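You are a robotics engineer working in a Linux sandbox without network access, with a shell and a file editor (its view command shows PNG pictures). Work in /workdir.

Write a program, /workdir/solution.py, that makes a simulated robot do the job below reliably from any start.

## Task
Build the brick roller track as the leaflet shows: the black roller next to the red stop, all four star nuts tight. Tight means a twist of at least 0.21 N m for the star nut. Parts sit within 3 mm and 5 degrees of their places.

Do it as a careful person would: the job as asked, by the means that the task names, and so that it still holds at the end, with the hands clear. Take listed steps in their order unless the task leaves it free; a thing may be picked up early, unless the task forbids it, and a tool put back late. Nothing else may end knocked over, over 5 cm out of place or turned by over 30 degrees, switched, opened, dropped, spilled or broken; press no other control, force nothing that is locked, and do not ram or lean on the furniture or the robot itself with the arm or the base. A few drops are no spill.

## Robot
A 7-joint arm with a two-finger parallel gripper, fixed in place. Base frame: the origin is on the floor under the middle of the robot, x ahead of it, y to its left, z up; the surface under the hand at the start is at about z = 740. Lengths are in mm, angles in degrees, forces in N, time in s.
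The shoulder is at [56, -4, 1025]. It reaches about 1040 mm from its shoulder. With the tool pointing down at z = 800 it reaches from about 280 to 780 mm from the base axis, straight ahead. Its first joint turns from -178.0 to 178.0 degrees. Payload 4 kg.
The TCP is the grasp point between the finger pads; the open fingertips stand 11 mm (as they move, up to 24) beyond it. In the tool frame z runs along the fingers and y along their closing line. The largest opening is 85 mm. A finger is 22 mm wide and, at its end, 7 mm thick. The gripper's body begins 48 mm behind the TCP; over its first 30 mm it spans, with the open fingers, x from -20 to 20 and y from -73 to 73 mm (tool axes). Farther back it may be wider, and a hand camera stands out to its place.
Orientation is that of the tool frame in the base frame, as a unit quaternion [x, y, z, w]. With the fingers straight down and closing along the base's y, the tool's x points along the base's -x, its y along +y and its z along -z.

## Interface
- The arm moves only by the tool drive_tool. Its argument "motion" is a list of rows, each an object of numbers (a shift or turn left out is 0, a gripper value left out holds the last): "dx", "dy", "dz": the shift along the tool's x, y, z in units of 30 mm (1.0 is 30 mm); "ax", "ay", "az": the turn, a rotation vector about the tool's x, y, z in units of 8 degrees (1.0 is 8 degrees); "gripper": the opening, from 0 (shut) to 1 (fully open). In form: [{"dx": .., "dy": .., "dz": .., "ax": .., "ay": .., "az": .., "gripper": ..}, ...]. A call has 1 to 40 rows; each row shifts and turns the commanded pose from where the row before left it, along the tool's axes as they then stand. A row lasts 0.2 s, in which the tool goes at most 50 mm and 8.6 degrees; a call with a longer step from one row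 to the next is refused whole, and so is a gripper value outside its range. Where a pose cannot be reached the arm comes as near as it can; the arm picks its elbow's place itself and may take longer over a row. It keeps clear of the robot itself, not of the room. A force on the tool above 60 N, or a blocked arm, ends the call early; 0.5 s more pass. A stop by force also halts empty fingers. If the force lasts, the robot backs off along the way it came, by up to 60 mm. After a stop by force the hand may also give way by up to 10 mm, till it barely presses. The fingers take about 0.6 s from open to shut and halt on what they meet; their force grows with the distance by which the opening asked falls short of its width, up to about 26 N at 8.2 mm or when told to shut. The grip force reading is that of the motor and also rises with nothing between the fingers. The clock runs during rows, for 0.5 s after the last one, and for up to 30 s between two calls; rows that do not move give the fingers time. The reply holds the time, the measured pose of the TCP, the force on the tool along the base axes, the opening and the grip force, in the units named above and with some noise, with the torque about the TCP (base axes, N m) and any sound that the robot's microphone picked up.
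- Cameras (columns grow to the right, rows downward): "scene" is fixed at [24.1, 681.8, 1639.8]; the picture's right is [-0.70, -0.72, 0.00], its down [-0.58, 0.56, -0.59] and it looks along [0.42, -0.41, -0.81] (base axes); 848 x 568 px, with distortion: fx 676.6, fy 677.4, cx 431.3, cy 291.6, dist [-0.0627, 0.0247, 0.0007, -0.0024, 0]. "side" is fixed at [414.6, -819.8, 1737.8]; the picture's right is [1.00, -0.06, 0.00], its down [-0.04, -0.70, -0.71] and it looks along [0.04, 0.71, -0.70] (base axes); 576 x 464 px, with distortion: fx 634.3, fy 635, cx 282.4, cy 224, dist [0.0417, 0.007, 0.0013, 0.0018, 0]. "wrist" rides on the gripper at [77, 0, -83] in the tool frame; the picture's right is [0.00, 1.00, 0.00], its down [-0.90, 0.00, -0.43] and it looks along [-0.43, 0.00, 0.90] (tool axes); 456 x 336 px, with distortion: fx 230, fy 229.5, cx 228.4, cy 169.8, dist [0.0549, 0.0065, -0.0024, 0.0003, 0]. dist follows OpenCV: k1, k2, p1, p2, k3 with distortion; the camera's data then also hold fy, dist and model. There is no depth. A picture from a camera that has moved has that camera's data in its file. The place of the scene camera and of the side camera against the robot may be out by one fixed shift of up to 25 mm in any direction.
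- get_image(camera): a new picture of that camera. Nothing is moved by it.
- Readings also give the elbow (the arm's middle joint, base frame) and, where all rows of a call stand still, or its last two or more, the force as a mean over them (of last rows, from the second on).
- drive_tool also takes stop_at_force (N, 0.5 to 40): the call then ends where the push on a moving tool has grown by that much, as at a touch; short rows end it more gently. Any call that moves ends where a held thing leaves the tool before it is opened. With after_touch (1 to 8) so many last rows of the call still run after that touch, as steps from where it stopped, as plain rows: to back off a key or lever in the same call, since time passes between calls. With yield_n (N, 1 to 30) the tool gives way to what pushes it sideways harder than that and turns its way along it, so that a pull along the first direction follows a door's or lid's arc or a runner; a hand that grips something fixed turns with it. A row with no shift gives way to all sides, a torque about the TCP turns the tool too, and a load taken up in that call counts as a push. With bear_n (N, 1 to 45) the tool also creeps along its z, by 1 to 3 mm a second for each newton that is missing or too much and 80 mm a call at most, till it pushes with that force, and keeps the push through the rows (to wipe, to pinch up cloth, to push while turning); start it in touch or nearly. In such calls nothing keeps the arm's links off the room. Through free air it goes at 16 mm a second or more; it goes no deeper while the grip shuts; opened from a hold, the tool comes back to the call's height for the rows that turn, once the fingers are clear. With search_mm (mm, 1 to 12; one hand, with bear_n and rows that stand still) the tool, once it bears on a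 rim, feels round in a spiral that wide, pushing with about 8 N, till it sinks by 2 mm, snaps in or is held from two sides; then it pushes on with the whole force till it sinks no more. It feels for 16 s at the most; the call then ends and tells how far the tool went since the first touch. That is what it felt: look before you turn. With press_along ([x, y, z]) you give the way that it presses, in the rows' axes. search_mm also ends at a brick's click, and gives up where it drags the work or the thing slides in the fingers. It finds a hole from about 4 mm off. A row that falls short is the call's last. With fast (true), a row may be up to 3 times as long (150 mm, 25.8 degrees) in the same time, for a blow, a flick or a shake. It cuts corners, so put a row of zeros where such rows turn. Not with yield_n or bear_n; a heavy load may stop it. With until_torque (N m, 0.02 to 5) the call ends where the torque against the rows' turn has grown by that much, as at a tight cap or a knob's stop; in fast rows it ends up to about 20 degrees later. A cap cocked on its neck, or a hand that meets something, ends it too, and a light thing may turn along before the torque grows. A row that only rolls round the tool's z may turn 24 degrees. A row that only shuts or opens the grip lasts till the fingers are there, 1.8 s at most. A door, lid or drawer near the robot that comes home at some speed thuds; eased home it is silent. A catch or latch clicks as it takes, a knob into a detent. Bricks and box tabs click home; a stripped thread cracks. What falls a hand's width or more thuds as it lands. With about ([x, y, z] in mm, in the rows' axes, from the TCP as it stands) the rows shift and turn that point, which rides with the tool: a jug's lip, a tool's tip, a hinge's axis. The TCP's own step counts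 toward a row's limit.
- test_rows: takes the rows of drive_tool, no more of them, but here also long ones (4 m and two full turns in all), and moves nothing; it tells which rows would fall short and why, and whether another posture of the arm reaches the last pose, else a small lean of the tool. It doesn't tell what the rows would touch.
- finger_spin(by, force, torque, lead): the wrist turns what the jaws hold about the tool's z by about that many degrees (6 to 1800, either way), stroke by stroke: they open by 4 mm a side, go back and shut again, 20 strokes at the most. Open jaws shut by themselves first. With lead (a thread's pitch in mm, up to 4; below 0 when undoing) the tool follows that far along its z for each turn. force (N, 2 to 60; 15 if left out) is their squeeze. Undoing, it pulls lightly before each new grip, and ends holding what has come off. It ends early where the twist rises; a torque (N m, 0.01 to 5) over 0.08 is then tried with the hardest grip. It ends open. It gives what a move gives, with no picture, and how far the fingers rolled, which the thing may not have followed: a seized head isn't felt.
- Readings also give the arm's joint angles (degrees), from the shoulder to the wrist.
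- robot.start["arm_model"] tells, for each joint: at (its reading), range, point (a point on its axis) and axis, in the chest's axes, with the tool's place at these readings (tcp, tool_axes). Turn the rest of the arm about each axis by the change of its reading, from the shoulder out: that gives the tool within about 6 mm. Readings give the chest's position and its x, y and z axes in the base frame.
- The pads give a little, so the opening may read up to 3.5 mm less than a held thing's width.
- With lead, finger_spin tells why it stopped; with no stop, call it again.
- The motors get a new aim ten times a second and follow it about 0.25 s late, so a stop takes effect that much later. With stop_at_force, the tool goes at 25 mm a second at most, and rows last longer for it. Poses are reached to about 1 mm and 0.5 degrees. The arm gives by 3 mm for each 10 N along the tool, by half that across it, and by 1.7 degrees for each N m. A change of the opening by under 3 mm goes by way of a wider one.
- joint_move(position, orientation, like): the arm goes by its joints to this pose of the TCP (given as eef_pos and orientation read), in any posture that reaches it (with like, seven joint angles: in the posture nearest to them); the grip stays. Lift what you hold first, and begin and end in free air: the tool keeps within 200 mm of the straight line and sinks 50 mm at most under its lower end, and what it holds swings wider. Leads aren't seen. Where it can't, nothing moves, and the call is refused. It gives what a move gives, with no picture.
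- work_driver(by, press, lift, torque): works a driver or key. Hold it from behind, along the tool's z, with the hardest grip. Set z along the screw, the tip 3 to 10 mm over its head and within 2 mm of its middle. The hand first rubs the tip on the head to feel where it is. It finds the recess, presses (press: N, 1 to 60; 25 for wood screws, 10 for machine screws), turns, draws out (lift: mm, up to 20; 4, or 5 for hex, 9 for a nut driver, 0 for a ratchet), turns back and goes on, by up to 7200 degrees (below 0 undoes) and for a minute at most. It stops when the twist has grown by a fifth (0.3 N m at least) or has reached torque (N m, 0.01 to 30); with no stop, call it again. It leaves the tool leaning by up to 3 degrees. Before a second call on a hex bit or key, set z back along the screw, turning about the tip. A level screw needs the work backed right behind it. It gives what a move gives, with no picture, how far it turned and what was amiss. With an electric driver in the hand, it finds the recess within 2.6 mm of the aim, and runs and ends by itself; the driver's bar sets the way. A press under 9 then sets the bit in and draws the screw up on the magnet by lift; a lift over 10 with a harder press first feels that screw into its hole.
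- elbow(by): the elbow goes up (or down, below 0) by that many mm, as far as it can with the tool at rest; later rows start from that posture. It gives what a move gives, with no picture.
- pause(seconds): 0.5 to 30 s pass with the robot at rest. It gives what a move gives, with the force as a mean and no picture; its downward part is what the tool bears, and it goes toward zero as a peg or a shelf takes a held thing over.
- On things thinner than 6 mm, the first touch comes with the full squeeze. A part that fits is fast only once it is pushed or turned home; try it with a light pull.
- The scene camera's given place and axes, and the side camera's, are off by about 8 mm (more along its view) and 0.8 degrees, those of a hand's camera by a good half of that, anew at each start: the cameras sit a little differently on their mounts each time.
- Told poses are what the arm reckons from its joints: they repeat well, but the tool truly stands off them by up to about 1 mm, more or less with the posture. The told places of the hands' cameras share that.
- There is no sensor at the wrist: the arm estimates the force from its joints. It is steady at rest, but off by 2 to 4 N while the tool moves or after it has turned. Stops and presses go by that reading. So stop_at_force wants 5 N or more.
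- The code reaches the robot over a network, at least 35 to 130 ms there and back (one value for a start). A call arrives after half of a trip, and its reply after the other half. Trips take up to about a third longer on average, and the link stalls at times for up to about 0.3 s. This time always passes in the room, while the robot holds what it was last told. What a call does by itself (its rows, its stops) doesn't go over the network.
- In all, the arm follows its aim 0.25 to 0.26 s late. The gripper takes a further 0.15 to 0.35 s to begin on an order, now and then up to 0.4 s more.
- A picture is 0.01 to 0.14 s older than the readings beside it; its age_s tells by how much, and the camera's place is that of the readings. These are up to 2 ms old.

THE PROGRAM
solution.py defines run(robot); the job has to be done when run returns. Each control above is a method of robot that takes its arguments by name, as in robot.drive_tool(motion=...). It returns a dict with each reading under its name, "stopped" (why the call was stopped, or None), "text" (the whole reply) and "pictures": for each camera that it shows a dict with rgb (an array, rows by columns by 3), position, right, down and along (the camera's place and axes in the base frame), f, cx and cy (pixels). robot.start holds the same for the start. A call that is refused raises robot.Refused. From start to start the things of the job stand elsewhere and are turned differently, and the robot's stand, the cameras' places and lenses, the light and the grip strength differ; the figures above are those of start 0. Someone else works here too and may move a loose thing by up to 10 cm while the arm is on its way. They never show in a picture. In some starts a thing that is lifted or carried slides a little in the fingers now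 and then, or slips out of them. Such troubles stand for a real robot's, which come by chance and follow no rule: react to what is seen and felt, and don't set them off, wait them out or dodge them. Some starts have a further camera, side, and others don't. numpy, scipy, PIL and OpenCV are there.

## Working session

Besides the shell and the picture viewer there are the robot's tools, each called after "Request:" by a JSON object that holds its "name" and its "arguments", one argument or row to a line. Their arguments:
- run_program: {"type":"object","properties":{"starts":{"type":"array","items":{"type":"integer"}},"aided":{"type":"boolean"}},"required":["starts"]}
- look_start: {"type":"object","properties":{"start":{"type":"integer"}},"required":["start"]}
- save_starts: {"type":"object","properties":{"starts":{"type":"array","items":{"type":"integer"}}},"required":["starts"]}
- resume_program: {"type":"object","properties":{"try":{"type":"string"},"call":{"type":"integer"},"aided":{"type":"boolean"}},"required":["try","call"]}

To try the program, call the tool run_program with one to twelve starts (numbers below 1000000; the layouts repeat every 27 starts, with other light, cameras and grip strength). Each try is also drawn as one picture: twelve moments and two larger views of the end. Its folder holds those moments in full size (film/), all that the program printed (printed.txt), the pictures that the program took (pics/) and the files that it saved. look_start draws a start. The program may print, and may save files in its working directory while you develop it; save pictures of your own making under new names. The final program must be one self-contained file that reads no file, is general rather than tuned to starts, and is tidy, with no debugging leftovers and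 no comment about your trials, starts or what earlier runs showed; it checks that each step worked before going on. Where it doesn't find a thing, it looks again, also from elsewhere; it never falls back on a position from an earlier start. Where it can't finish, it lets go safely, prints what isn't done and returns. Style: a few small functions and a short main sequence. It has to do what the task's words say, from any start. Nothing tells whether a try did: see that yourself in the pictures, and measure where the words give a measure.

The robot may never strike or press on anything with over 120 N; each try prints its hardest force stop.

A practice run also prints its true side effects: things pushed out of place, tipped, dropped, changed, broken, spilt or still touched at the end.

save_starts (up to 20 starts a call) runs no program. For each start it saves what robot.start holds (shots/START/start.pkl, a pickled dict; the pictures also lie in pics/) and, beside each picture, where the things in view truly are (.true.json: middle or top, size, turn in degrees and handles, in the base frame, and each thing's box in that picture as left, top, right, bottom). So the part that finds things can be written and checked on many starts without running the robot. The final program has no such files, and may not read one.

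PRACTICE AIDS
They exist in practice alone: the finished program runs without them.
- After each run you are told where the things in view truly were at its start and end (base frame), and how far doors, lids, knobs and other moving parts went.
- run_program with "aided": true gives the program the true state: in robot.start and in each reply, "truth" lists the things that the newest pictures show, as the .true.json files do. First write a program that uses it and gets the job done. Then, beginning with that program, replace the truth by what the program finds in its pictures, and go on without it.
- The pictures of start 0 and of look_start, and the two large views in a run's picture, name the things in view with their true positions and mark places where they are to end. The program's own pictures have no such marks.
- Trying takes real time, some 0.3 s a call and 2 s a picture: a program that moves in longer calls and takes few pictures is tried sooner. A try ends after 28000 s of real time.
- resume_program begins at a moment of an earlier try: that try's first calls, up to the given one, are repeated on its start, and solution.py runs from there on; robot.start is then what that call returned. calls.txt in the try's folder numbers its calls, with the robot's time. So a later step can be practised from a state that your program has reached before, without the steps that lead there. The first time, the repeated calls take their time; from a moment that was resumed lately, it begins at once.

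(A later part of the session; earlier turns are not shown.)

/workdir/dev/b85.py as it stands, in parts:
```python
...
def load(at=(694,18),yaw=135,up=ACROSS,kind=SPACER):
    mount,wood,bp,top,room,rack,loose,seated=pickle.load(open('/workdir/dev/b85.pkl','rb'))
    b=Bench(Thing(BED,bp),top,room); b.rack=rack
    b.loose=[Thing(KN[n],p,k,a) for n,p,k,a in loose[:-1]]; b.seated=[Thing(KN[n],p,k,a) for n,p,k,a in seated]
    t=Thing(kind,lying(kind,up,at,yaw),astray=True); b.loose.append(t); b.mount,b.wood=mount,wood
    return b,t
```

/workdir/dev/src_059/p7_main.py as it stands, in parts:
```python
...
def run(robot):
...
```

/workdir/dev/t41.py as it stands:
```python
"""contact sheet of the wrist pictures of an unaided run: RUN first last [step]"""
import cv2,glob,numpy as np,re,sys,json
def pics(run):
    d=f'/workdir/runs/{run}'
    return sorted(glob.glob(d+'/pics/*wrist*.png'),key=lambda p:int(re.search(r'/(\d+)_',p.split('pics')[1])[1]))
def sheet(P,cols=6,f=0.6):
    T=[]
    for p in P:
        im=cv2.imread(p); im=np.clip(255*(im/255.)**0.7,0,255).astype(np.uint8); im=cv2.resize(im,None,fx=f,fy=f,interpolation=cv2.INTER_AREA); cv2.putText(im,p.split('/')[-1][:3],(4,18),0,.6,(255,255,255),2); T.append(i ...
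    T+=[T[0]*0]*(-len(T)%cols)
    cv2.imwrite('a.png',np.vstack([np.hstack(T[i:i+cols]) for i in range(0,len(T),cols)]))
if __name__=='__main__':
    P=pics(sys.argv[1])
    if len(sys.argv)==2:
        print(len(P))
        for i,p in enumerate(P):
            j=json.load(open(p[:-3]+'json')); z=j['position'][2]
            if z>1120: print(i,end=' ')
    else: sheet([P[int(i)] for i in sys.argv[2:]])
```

```bash
cd /workdir/dev; python3 - <<'E'
from t41 import *
out=[]
for run in('059_start94','059_start99'):
    P=pics(run); z=[json.load(open(p[:-3]+'json'))['position'] for p in P]
    s=[i for i in range(1,len(P)) if z[i][2]>1150 and z[i-1][2]<=1150]; print(run,len(P),s)
    a=s[2]+14 if run.endswith('94') else s[3]+14
    print([(i,P[i].split('/')[-1][:4],np.round(z[i]).astype(int).tolist()) for i in range(a,a+30)])
    out+=[P[i] for i in range(a+3,a+21)]
sheet(out,6,0.55)
E
```

```text
059_start94 761 [86, 139, 238, 337, 436, 535, 634, 669, 688, 747]
[(252, '869_', [445, 618, 1036]), (253, '872_', [442, 668, 1040]), (254, '875_', [398, 647, 1035]), (255, '878_', [420, 645, 1039]), (256, '881_', [433, 636, 1040]), (257, '885_', [424, 722, 947]), (258, '887_', [425, 726, 892]), (259, '889_', [425, 726, 862]), (260, '895_', [459, 620, 1035]), (261, '898_', [456, 668, 1040]), (262, '901_', [411, 648, 1034]), (263, '904_', [432, 644, 1039]), (264, '907_', [446, 636, 1038]), (265, '910_', [436, 703, 960]), (266, '912_', [436, 704, 904]), (267, '914_', [436, 704, 874]), (268, '920_', [450, 618, 1035]), (269, '923_', [445, 667, 1039]), (270, '926_', [399, 646, 1035]), (271, '929_', [423, 642, 1038]), (272, '932_', [435, 635, 1038]), (273, '935_', [432, 703, 954]), (274, '937_', [433, 705, 901]), (275, '940_', [433, 704, 870]), (276, '946_', [455, 616, 1034]), (277, '949_',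 [450, 668, 1039]), (278, '952_', [406, 645, 1034]), (279, '955_', [428, 640, 1038]), (280, '958_', [440, 635, 1039]), (281, '961_', [451, 660, 969])]
059_start99 437 [75, 98, 121, 217, 258, 325, 339, 353, 367, 381, 395, 409, 423]
[(231, '793_', [659, -197, 1031]), (232, '796_', [575, -258, 1040]), (233, '799_', [625, -250, 1046]), (234, '802_', [598, -207, 1039]), (235, '805_', [609, -310, 1031]), (236, '808_', [618, -242, 971]), (237, '810_', [614, -243, 915]), (238, '812_', [614, -244, 885]), (239, '818_', [661, -210, 1027]), (240, '821_', [578, -271, 1037]), (241, '824_', [627, -261, 1041]), (242, '827_', [602, -221, 1036]), (243, '830_', [609, -321, 1027]), (244, '833_', [670, -237, 956]), (245, '835_', [670, -238, 902]), (246, '838_', [670, -237, 871]), (247, '844_', [670, -229, 1030]), (248, '847_', [587, -287, 1039]), (249, '850_', [636, -279, 1044]), (250, '853_', [611, -237, 1039]), (251, '856_', [618, -338, 1030]), (252, '859_', [631, -25, 950]), (253, '861_', [630, -24, 894]), (254, '863_', [630, -25, 864]), (255, '866_', [631, -24, 904]), (256, '869_', [538, 352, 981]), (257, '874_', [537, 352, 959]), (258, '887_', [496, -203, 1177]), (259, '889_', [540, 26, 1177]), (260, '891_', [473, 248, 1177])]
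```

View /workdir/dev/a.png

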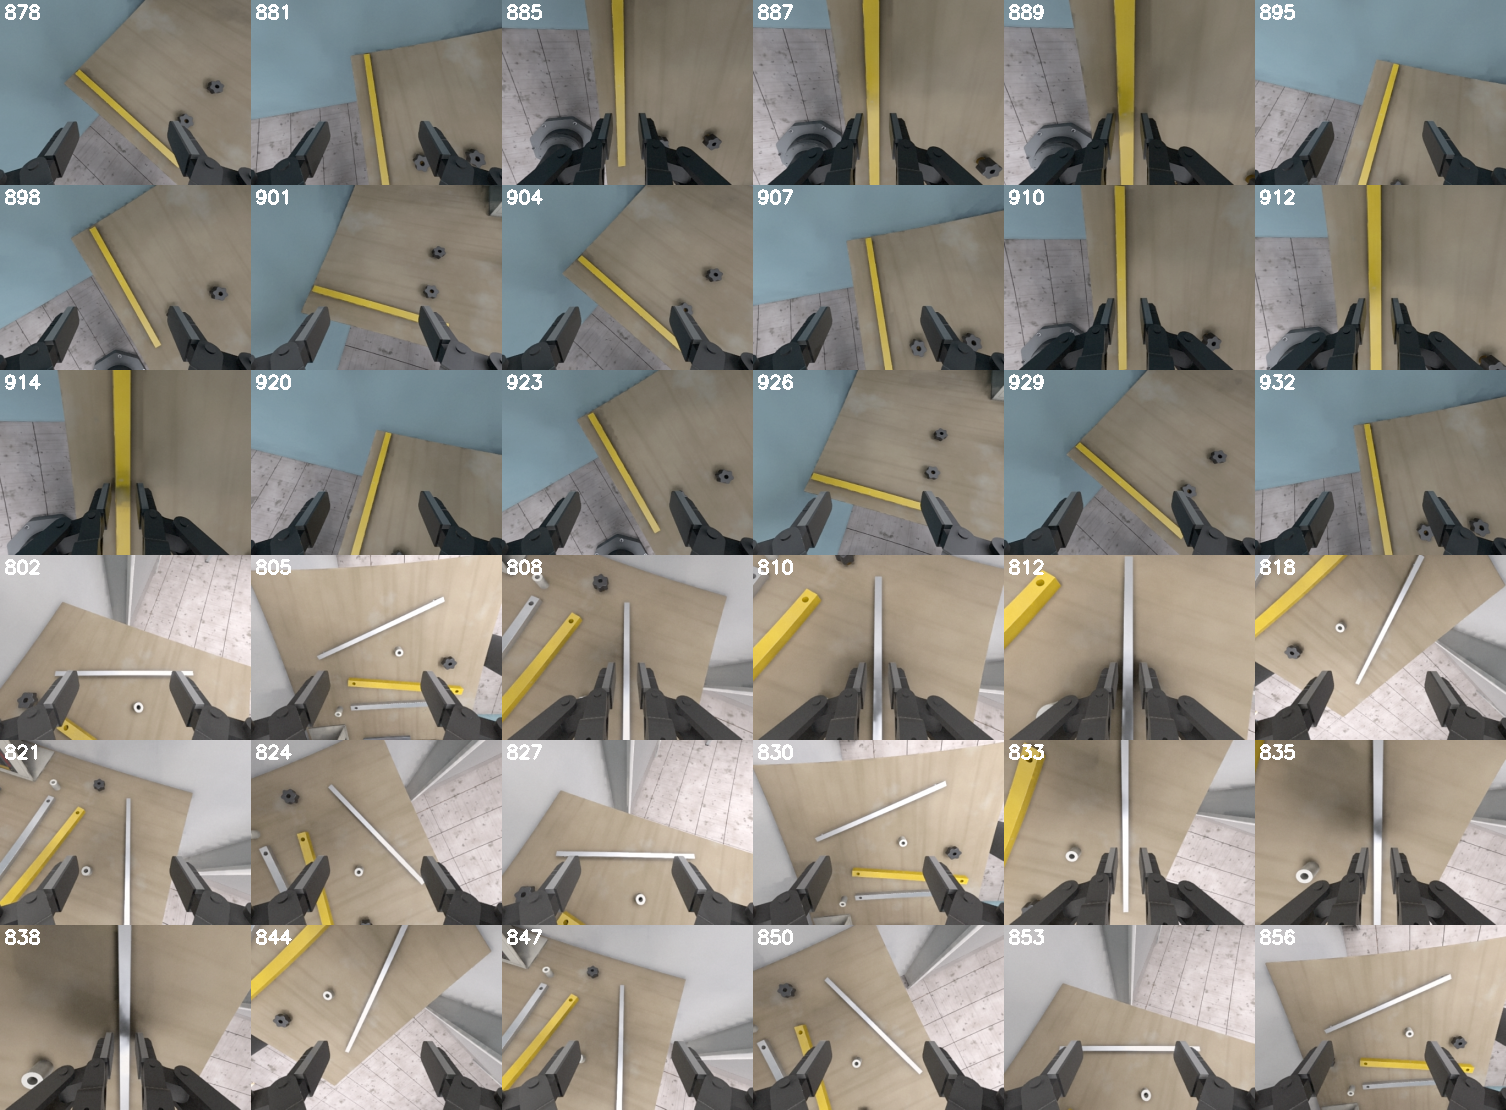

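```bash
cd /workdir; cmp solution.py dev/solution_059.py && echo same; wc -l solution.py; grep -n "def tip_over" -A45 solution.py
```

```text
same
1770 solution.py
1532:def tip_over(arm, bench, thing, grasp, end):
1533-    """Tips a bar onto its broad side, with one pad that pushes its upper edge aside and up."""
1534-    way = (end - thing.pose)[:3, 3]
1535-    reach_for(arm, bench, thing, grasp)
1536-    arm.rise(thing.pose[2, 3] + 2 - apply(arm.pose, (0, 0, fingertip(arm.width)))[2])
1537-    arm.go(frame(way) @ arm.aim, 3, rest=2, stop_at_force=12)
1538-    arm.rise(40, 15, rest=2)
1539-    shift([thing], frame(way * (0.5, 0.5, 0)))
1540-    examine(arm, bench, thing)
1541-
1542-
1543-def drag(arm, bench, thing, hand, way):
1544-    """Sets the shut fingertips on the thing and draws it along the table."""
1545-    travel(arm, bench, raised(hand, LOOK), 0, [hand, frame(way) @ hand])
1546-    arm.go(raised(hand, 25), 15, rest=2)
1547-    arm.rise(-32, 4, rest=2, stop_at_force=8)
1548-    pressed = raised(arm.pose, -4)
1549-    arm.aim = arm.pose
1550-    arm.follow([pressed, *path(pressed, frame(way) @ pressed, 5)], rest=3, stop_at_force=35)
1551-    shift([thing], frame((arm.pose - pressed)[:3, 3] * (1, 1, 0) / (2 if can_roll(thing) else 1)))
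1552-    arm.go(arm.pose, rest=2)
1553-    arm.rise(LOOK, 10, rest=2)
1554-    examine(arm, bench, thing)
1555-
1556-
1557-def rearrange(arm, bench, thing):
1558-    """Moves the thing to where it is easier to take, or else clears a neighbour out of the way."""
1559-    if found := way_to_tip(bench, thing):
1560-        return tip_over(arm, bench, thing, *found)
1561-    if found := better_place(bench, thing):
1562-        return shift_to(arm, bench, thing, *found)
1563-    ways, options = ways_out(bench, thing), grasps(thing, thing.pose[2, :3], (10, 45))[::5]
1564-    freeing = [way for way in ways if is_handy(bench, thing, frame(way) @ thing.pose, options)]
1565-    if found := way_to_drag(bench, thing, freeing):
1566-        return drag(arm, bench, thing, *found)
1567-    points = apply(thing.pose, thing.kind.points)
1568-    gaps = {other: distance(other.solids[0], points).min() for other in bench.loose
1569-            if other is not thing and other.kind is not ROLLER and other not in bench.cleared}
1570-    for other in sorted(gaps, key=gaps.get):
1571-        if found := gaps[other] < 120 and better_place(bench, other):
1572-            bench.cleared.append(other)
1573-            return shift_to(arm, bench, other, *found)
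1574-    beginnings = [30 * unit(way) for way in freeing]
1575-    if found := way_to_drag(bench, thing, beginnings + ways, leans=(0, 15, -15, 35, -35, 50, -50)):
1576-        return drag(arm, bench, thing, *found)
1577-    raise Trouble(f"the {thing.kind.name} cannot be taken where it lies")
```

Request:
{"name": "run_program", "arguments": {
  "starts": [102,103,104]
}}

```text
start 102: the program ran to its end; ended at 2258 s after 1293 calls; force stops 0; side effects: none; picture: runs/060_start102/film.png
truly, at the start (base frame, mm): track bed middle [570.0, 201.0, 791.0], turned -89.0 degrees; slotted side plate middle [564.0, 438.0, 760.0], turned -180.0 degrees; keeper bar middle [471.0, 483.0, 745.0], turned 4.0 degrees; guide rail middle [531.0, 532.0, 747.0], turned 180.0 degrees; slotted side plate middle [590.0, -308.0, 760.0], turned -6.0 degrees; keeper bar middle [490.0, -74.0, 745.0], turned -5.0 degrees; guide rail middle [498.0, -125.0, 747.0], turned 0.0 degrees; steel roller middle [405.0, 201.0, 759.0], turned -90.0 degrees; steel roller middle [405.0, 149.0, 759.0], turned -90.0 degrees; steel roller middle [405.0, 97.0, 759.0], turned -90.0 degrees; steel roller middle [405.0, 303.0, 759.0], turned -90.0 degrees; brake roller middle [405.0, 253.0, 759.0], turned -90.0 degrees; end stop middle [366.0, 8.0, 775.0], turned -130.0 degrees; spacer middle [364.0, 634.0, 750.0], turned -141.0 degrees; spacer middle [401.0, -180.0, 750.0], turned -9.0 degrees; spacer middle [449.0, 634.0, 750.0], turned -93.0 degrees
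truly, at the end (base frame, mm): track bed middle [551.0, 200.0, 791.0], turned -90.0 degrees; slotted side plate middle [488.0, 200.0, 768.0], turned -90.0 degrees; keeper bar middle [614.0, 201.0, 793.0], turned 90.0 degrees; guide rail middle [612.0, 200.0, 825.0], turned -90.0 degrees; slotted side plate middle [614.0, 201.0, 768.0], turned 90.0 degrees; keeper bar middle [489.0, 200.0, 793.0], turned 91.0 degrees; guide rail middle [489.0, 199.0, 825.0], turned 90.0 degrees; steel roller middle [551.0, 200.0, 778.0], turned -90.0 degrees; steel roller middle [552.0, 148.0, 778.0], turned -89.0 degrees; steel roller middle [551.0, 304.0, 778.0], turned -89.0 degrees; steel roller middle [551.0, 252.0, 778.0], turned -90.0 degrees; brake roller middle [551.0, 96.0, 778.0], turned -90.0 degrees; end stop middle [553.0, 58.0, 783.0], turned -90.0 degrees; spacer middle [488.0, 335.0, 808.0], turned 129.0 degrees; spacer middle [490.0, 65.0, 808.0], turned -18.0 degrees; spacer middle [611.0, 336.0, 808.0], turned 177.0 degrees
Trouble: the keeper bar does not go down
The track is built.

start 103: the program ran to its end; ended at 2217 s after 1283 calls; force stops 0; side effects: none; picture: runs/060_start103/film.png
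truly, at the start (base frame, mm): track bed middle [628.0, 250.0, 791.0], turned -90.0 degrees; slotted side plate middle [538.0, 489.0, 760.0], turned 179.0 degrees; keeper bar middle [564.0, 532.0, 745.0], turned 1.0 degrees; guide rail middle [535.0, 578.0, 747.0], turned 2.0 degrees; slotted side plate middle [524.0, 41.0, 760.0], turned 1.0 degrees; keeper bar middle [606.0, -28.0, 745.0], turned 3.0 degrees; guide rail middle [550.0, -93.0, 747.0], turned 9.0 degrees; steel roller middle [455.0, 251.0, 759.0], turned -90.0 degrees; steel roller middle [455.0, 199.0, 759.0], turned -90.0 degrees; steel roller middle [455.0, 147.0, 759.0], turned -90.0 degrees; steel roller middle [455.0, 354.0, 759.0], turned -90.0 degrees; brake roller middle [455.0, 303.0, 759.0], turned -90.0 degrees; end stop middle [435.0, 98.0, 775.0], turned -90.0 degrees; spacer middle [375.0, 431.0, 750.0], turned 40.0 degrees; spacer middle [506.0, -246.0, 750.0], turned -24.0 degrees; spacer middle [531.0, 445.0, 750.0], turned -128.0 degrees
truly, at the end (base frame, mm): track bed middle [599.0, 249.0, 791.0], turned -91.0 degrees; slotted side plate middle [662.0, 248.0, 768.0], turned -91.0 degrees; keeper bar middle [538.0, 250.0, 793.0], turned 89.0 degrees; guide rail middle [538.0, 250.0, 825.0], turned 89.0 degrees; slotted side plate middle [537.0, 250.0, 768.0], turned 89.0 degrees; keeper bar middle [662.0, 248.0, 793.0], turned 89.0 degrees; guide rail middle [661.0, 247.0, 825.0], turned 89.0 degrees; steel roller middle [599.0, 250.0, 778.0], turned -91.0 degrees; steel roller middle [599.0, 197.0, 778.0], turned -91.0 degrees; steel roller middle [601.0, 354.0, 778.0], turned -91.0 degrees; steel roller middle [600.0, 301.0, 778.0], turned -91.0 degrees; brake roller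 middle [597.0, 145.0, 778.0], turned -91.0 degrees; end stop middle [597.0, 106.0, 783.0], turned -91.0 degrees; spacer middle [663.0, 383.0, 808.0], turned -52.0 degrees; spacer middle [659.0, 114.0, 808.0], turned -7.0 degrees; spacer middle [534.0, 115.0, 808.0], turned 144.0 degrees
Trouble: the star nut is not where it was seen
The track is built.

start 104: the program ran to its end; ended at 2131 s after 1211 calls; force stops 0; side effects: none; picture: runs/060_start104/film.png
truly, at the start (base frame, mm): track bed middle [623.0, 184.0, 791.0], turned -90.0 degrees; slotted side plate middle [543.0, 435.0, 760.0], turned -1.0 degrees; keeper bar middle [547.0, 472.0, 745.0], turned 0.0 degrees; guide rail middle [535.0, 552.0, 747.0], turned 4.0 degrees; slotted side plate middle [548.0, -23.0, 760.0], turned -2.0 degrees; keeper bar middle [543.0, -66.0, 745.0], turned 3.0 degrees; guide rail middle [558.0, -142.0, 747.0], turned -2.0 degrees; steel roller middle [455.0, 201.0, 759.0], turned -90.0 degrees; steel roller middle [455.0, 149.0, 759.0], turned -90.0 degrees; steel roller middle [455.0, 97.0, 759.0], turned -90.0 degrees; steel roller middle [455.0, 303.0, 759.0], turned -90.0 degrees; brake roller middle [455.0, 253.0, 759.0], turned -90.0 degrees; end stop middle [476.0, 20.0, 775.0], turned -84.0 degrees; spacer middle [428.0, 360.0, 750.0], turned -6.0 degrees; spacer middle [365.0, -121.0, 750.0], turned 33.0 degrees; spacer middle [447.0, 619.0, 750.0], turned -81.0 degrees
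truly, at the end (base frame, mm): track bed middle [600.0, 183.0, 791.0], turned -91.0 degrees; slotted side plate middle [662.0, 183.0, 768.0], turned 89.0 degrees; keeper bar middle [662.0, 183.0, 793.0], turned 89.0 degrees; guide rail middle [662.0, 182.0, 825.0], turned 89.0 degrees; slotted side plate middle [537.0, 185.0, 768.0], turned 89.0 degrees; keeper bar middle [538.0, 184.0, 793.0], turned 89.0 degrees; guide rail middle [538.0, 185.0, 825.0], turned 89.0 degrees; steel roller middle [600.0, 184.0, 778.0], turned -91.0 degrees; steel roller middle [599.0, 132.0, 778.0], turned -91.0 degrees; steel roller middle [601.0, 288.0, 778.0], turned -91.0 degrees; steel roller middle [599.0, 235.0, 778.0], turned -91.0 degrees; brake roller middle [597.0, 79.0, 778.0], turned -91.0 degrees; end stop middle [598.0, 42.0, 783.0], turned -91.0 degrees; spacer middle [664.0, 317.0, 808.0], turned -111.0 degrees; spacer middle [536.0, 49.0, 808.0], turned 58.0 degrees; spacer middle [540.0, 319.0, 808.0], turned -170.0 degrees
The track is built.
```

```bash
cd /workdir; cmp solution.py dev/solution_059.py && echo same; for s in 102 103 104; do echo "== $s"; ls runs/060_start$s | tr '\n' ' '; echo; cat runs/060_start$s/printed.txt | tail -8; done
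```

```text
same
== 102
calls.txt film film.png pics printed.txt solution.py 
Trouble: the keeper bar does not go down
The track is built.
== 103
calls.txt film film.png pics printed.txt solution.py 
Trouble: the star nut is not where it was seen
The track is built.
== 104
calls.txt film film.png pics printed.txt solution.py 
The track is built.
```

View /workdir/runs/060_start102/film.png

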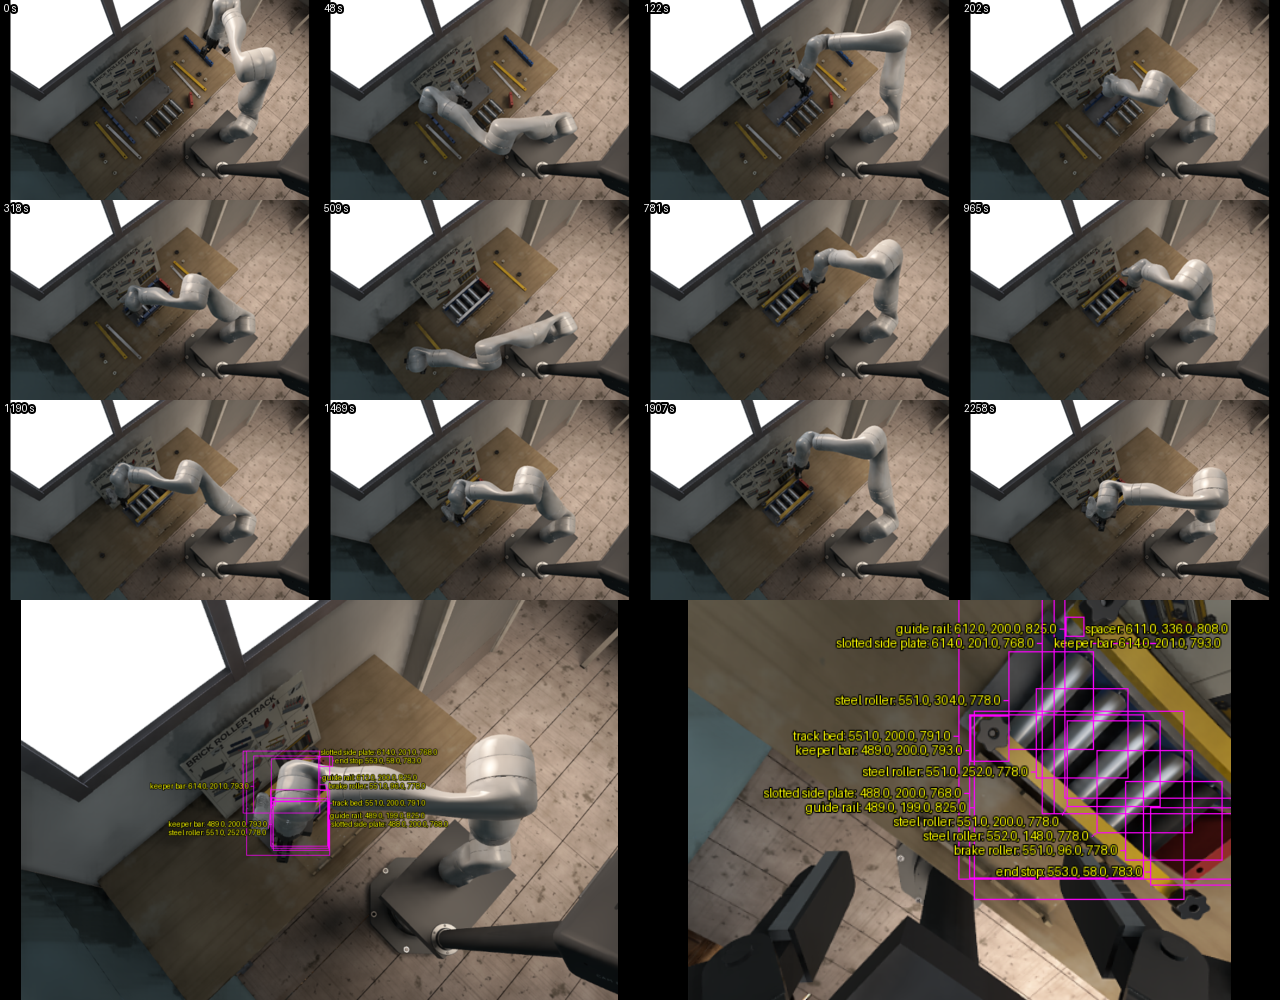

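View /workdir/runs/060_start103/film.png

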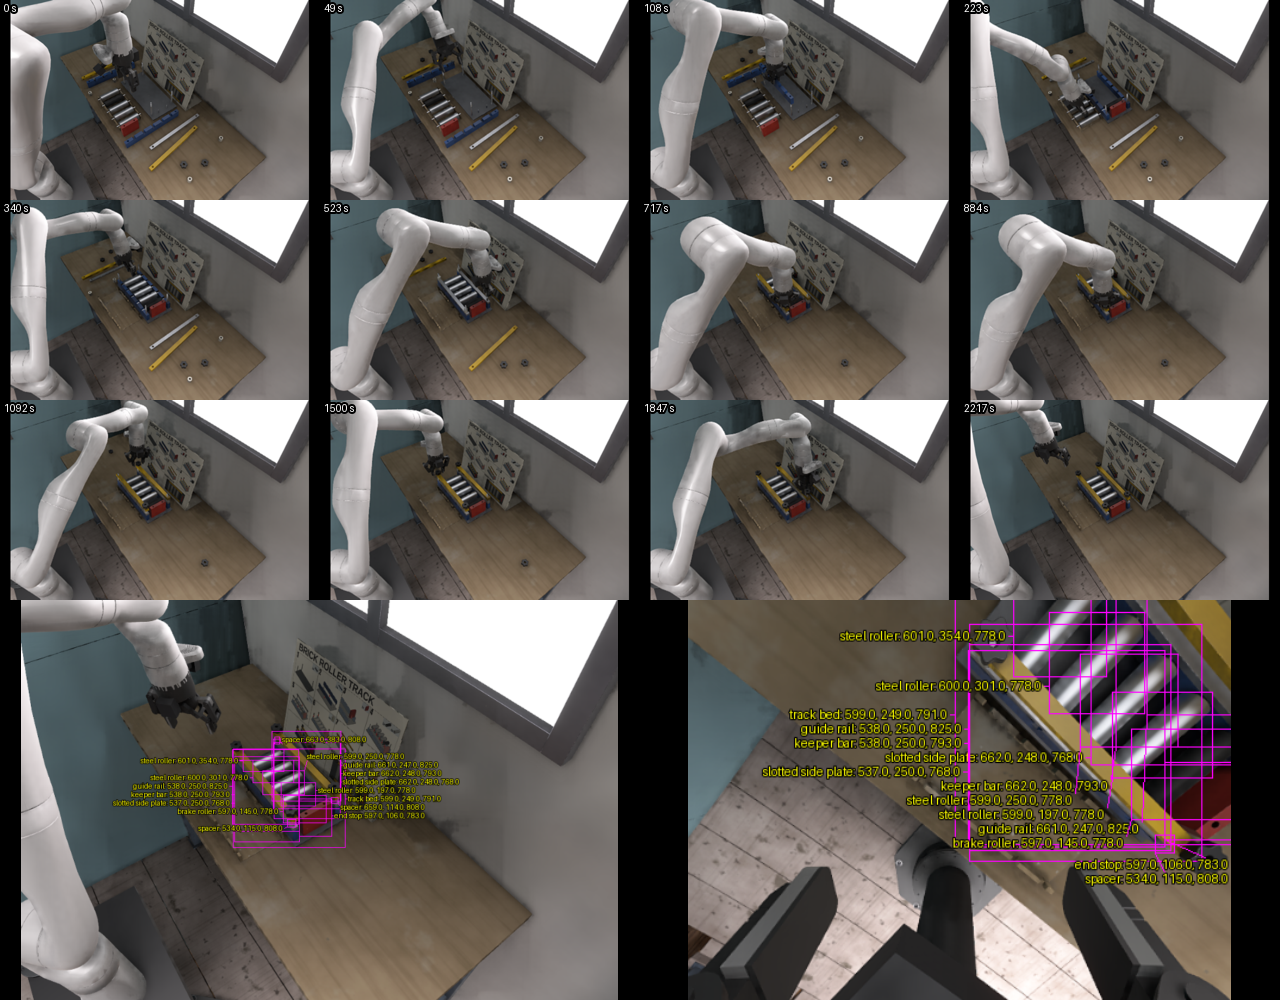

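View /workdir/runs/060_start104/film.png

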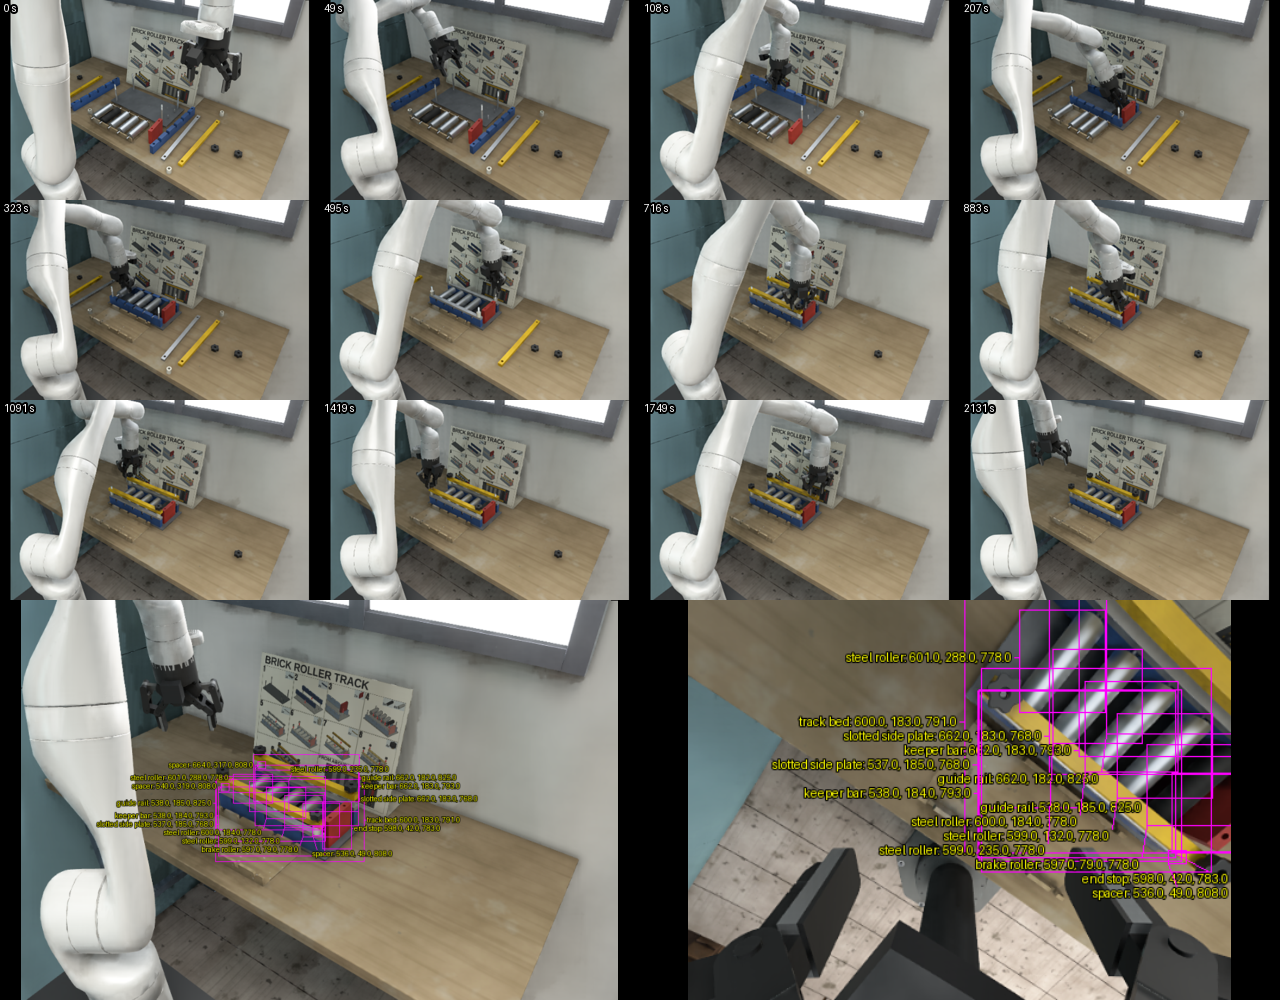

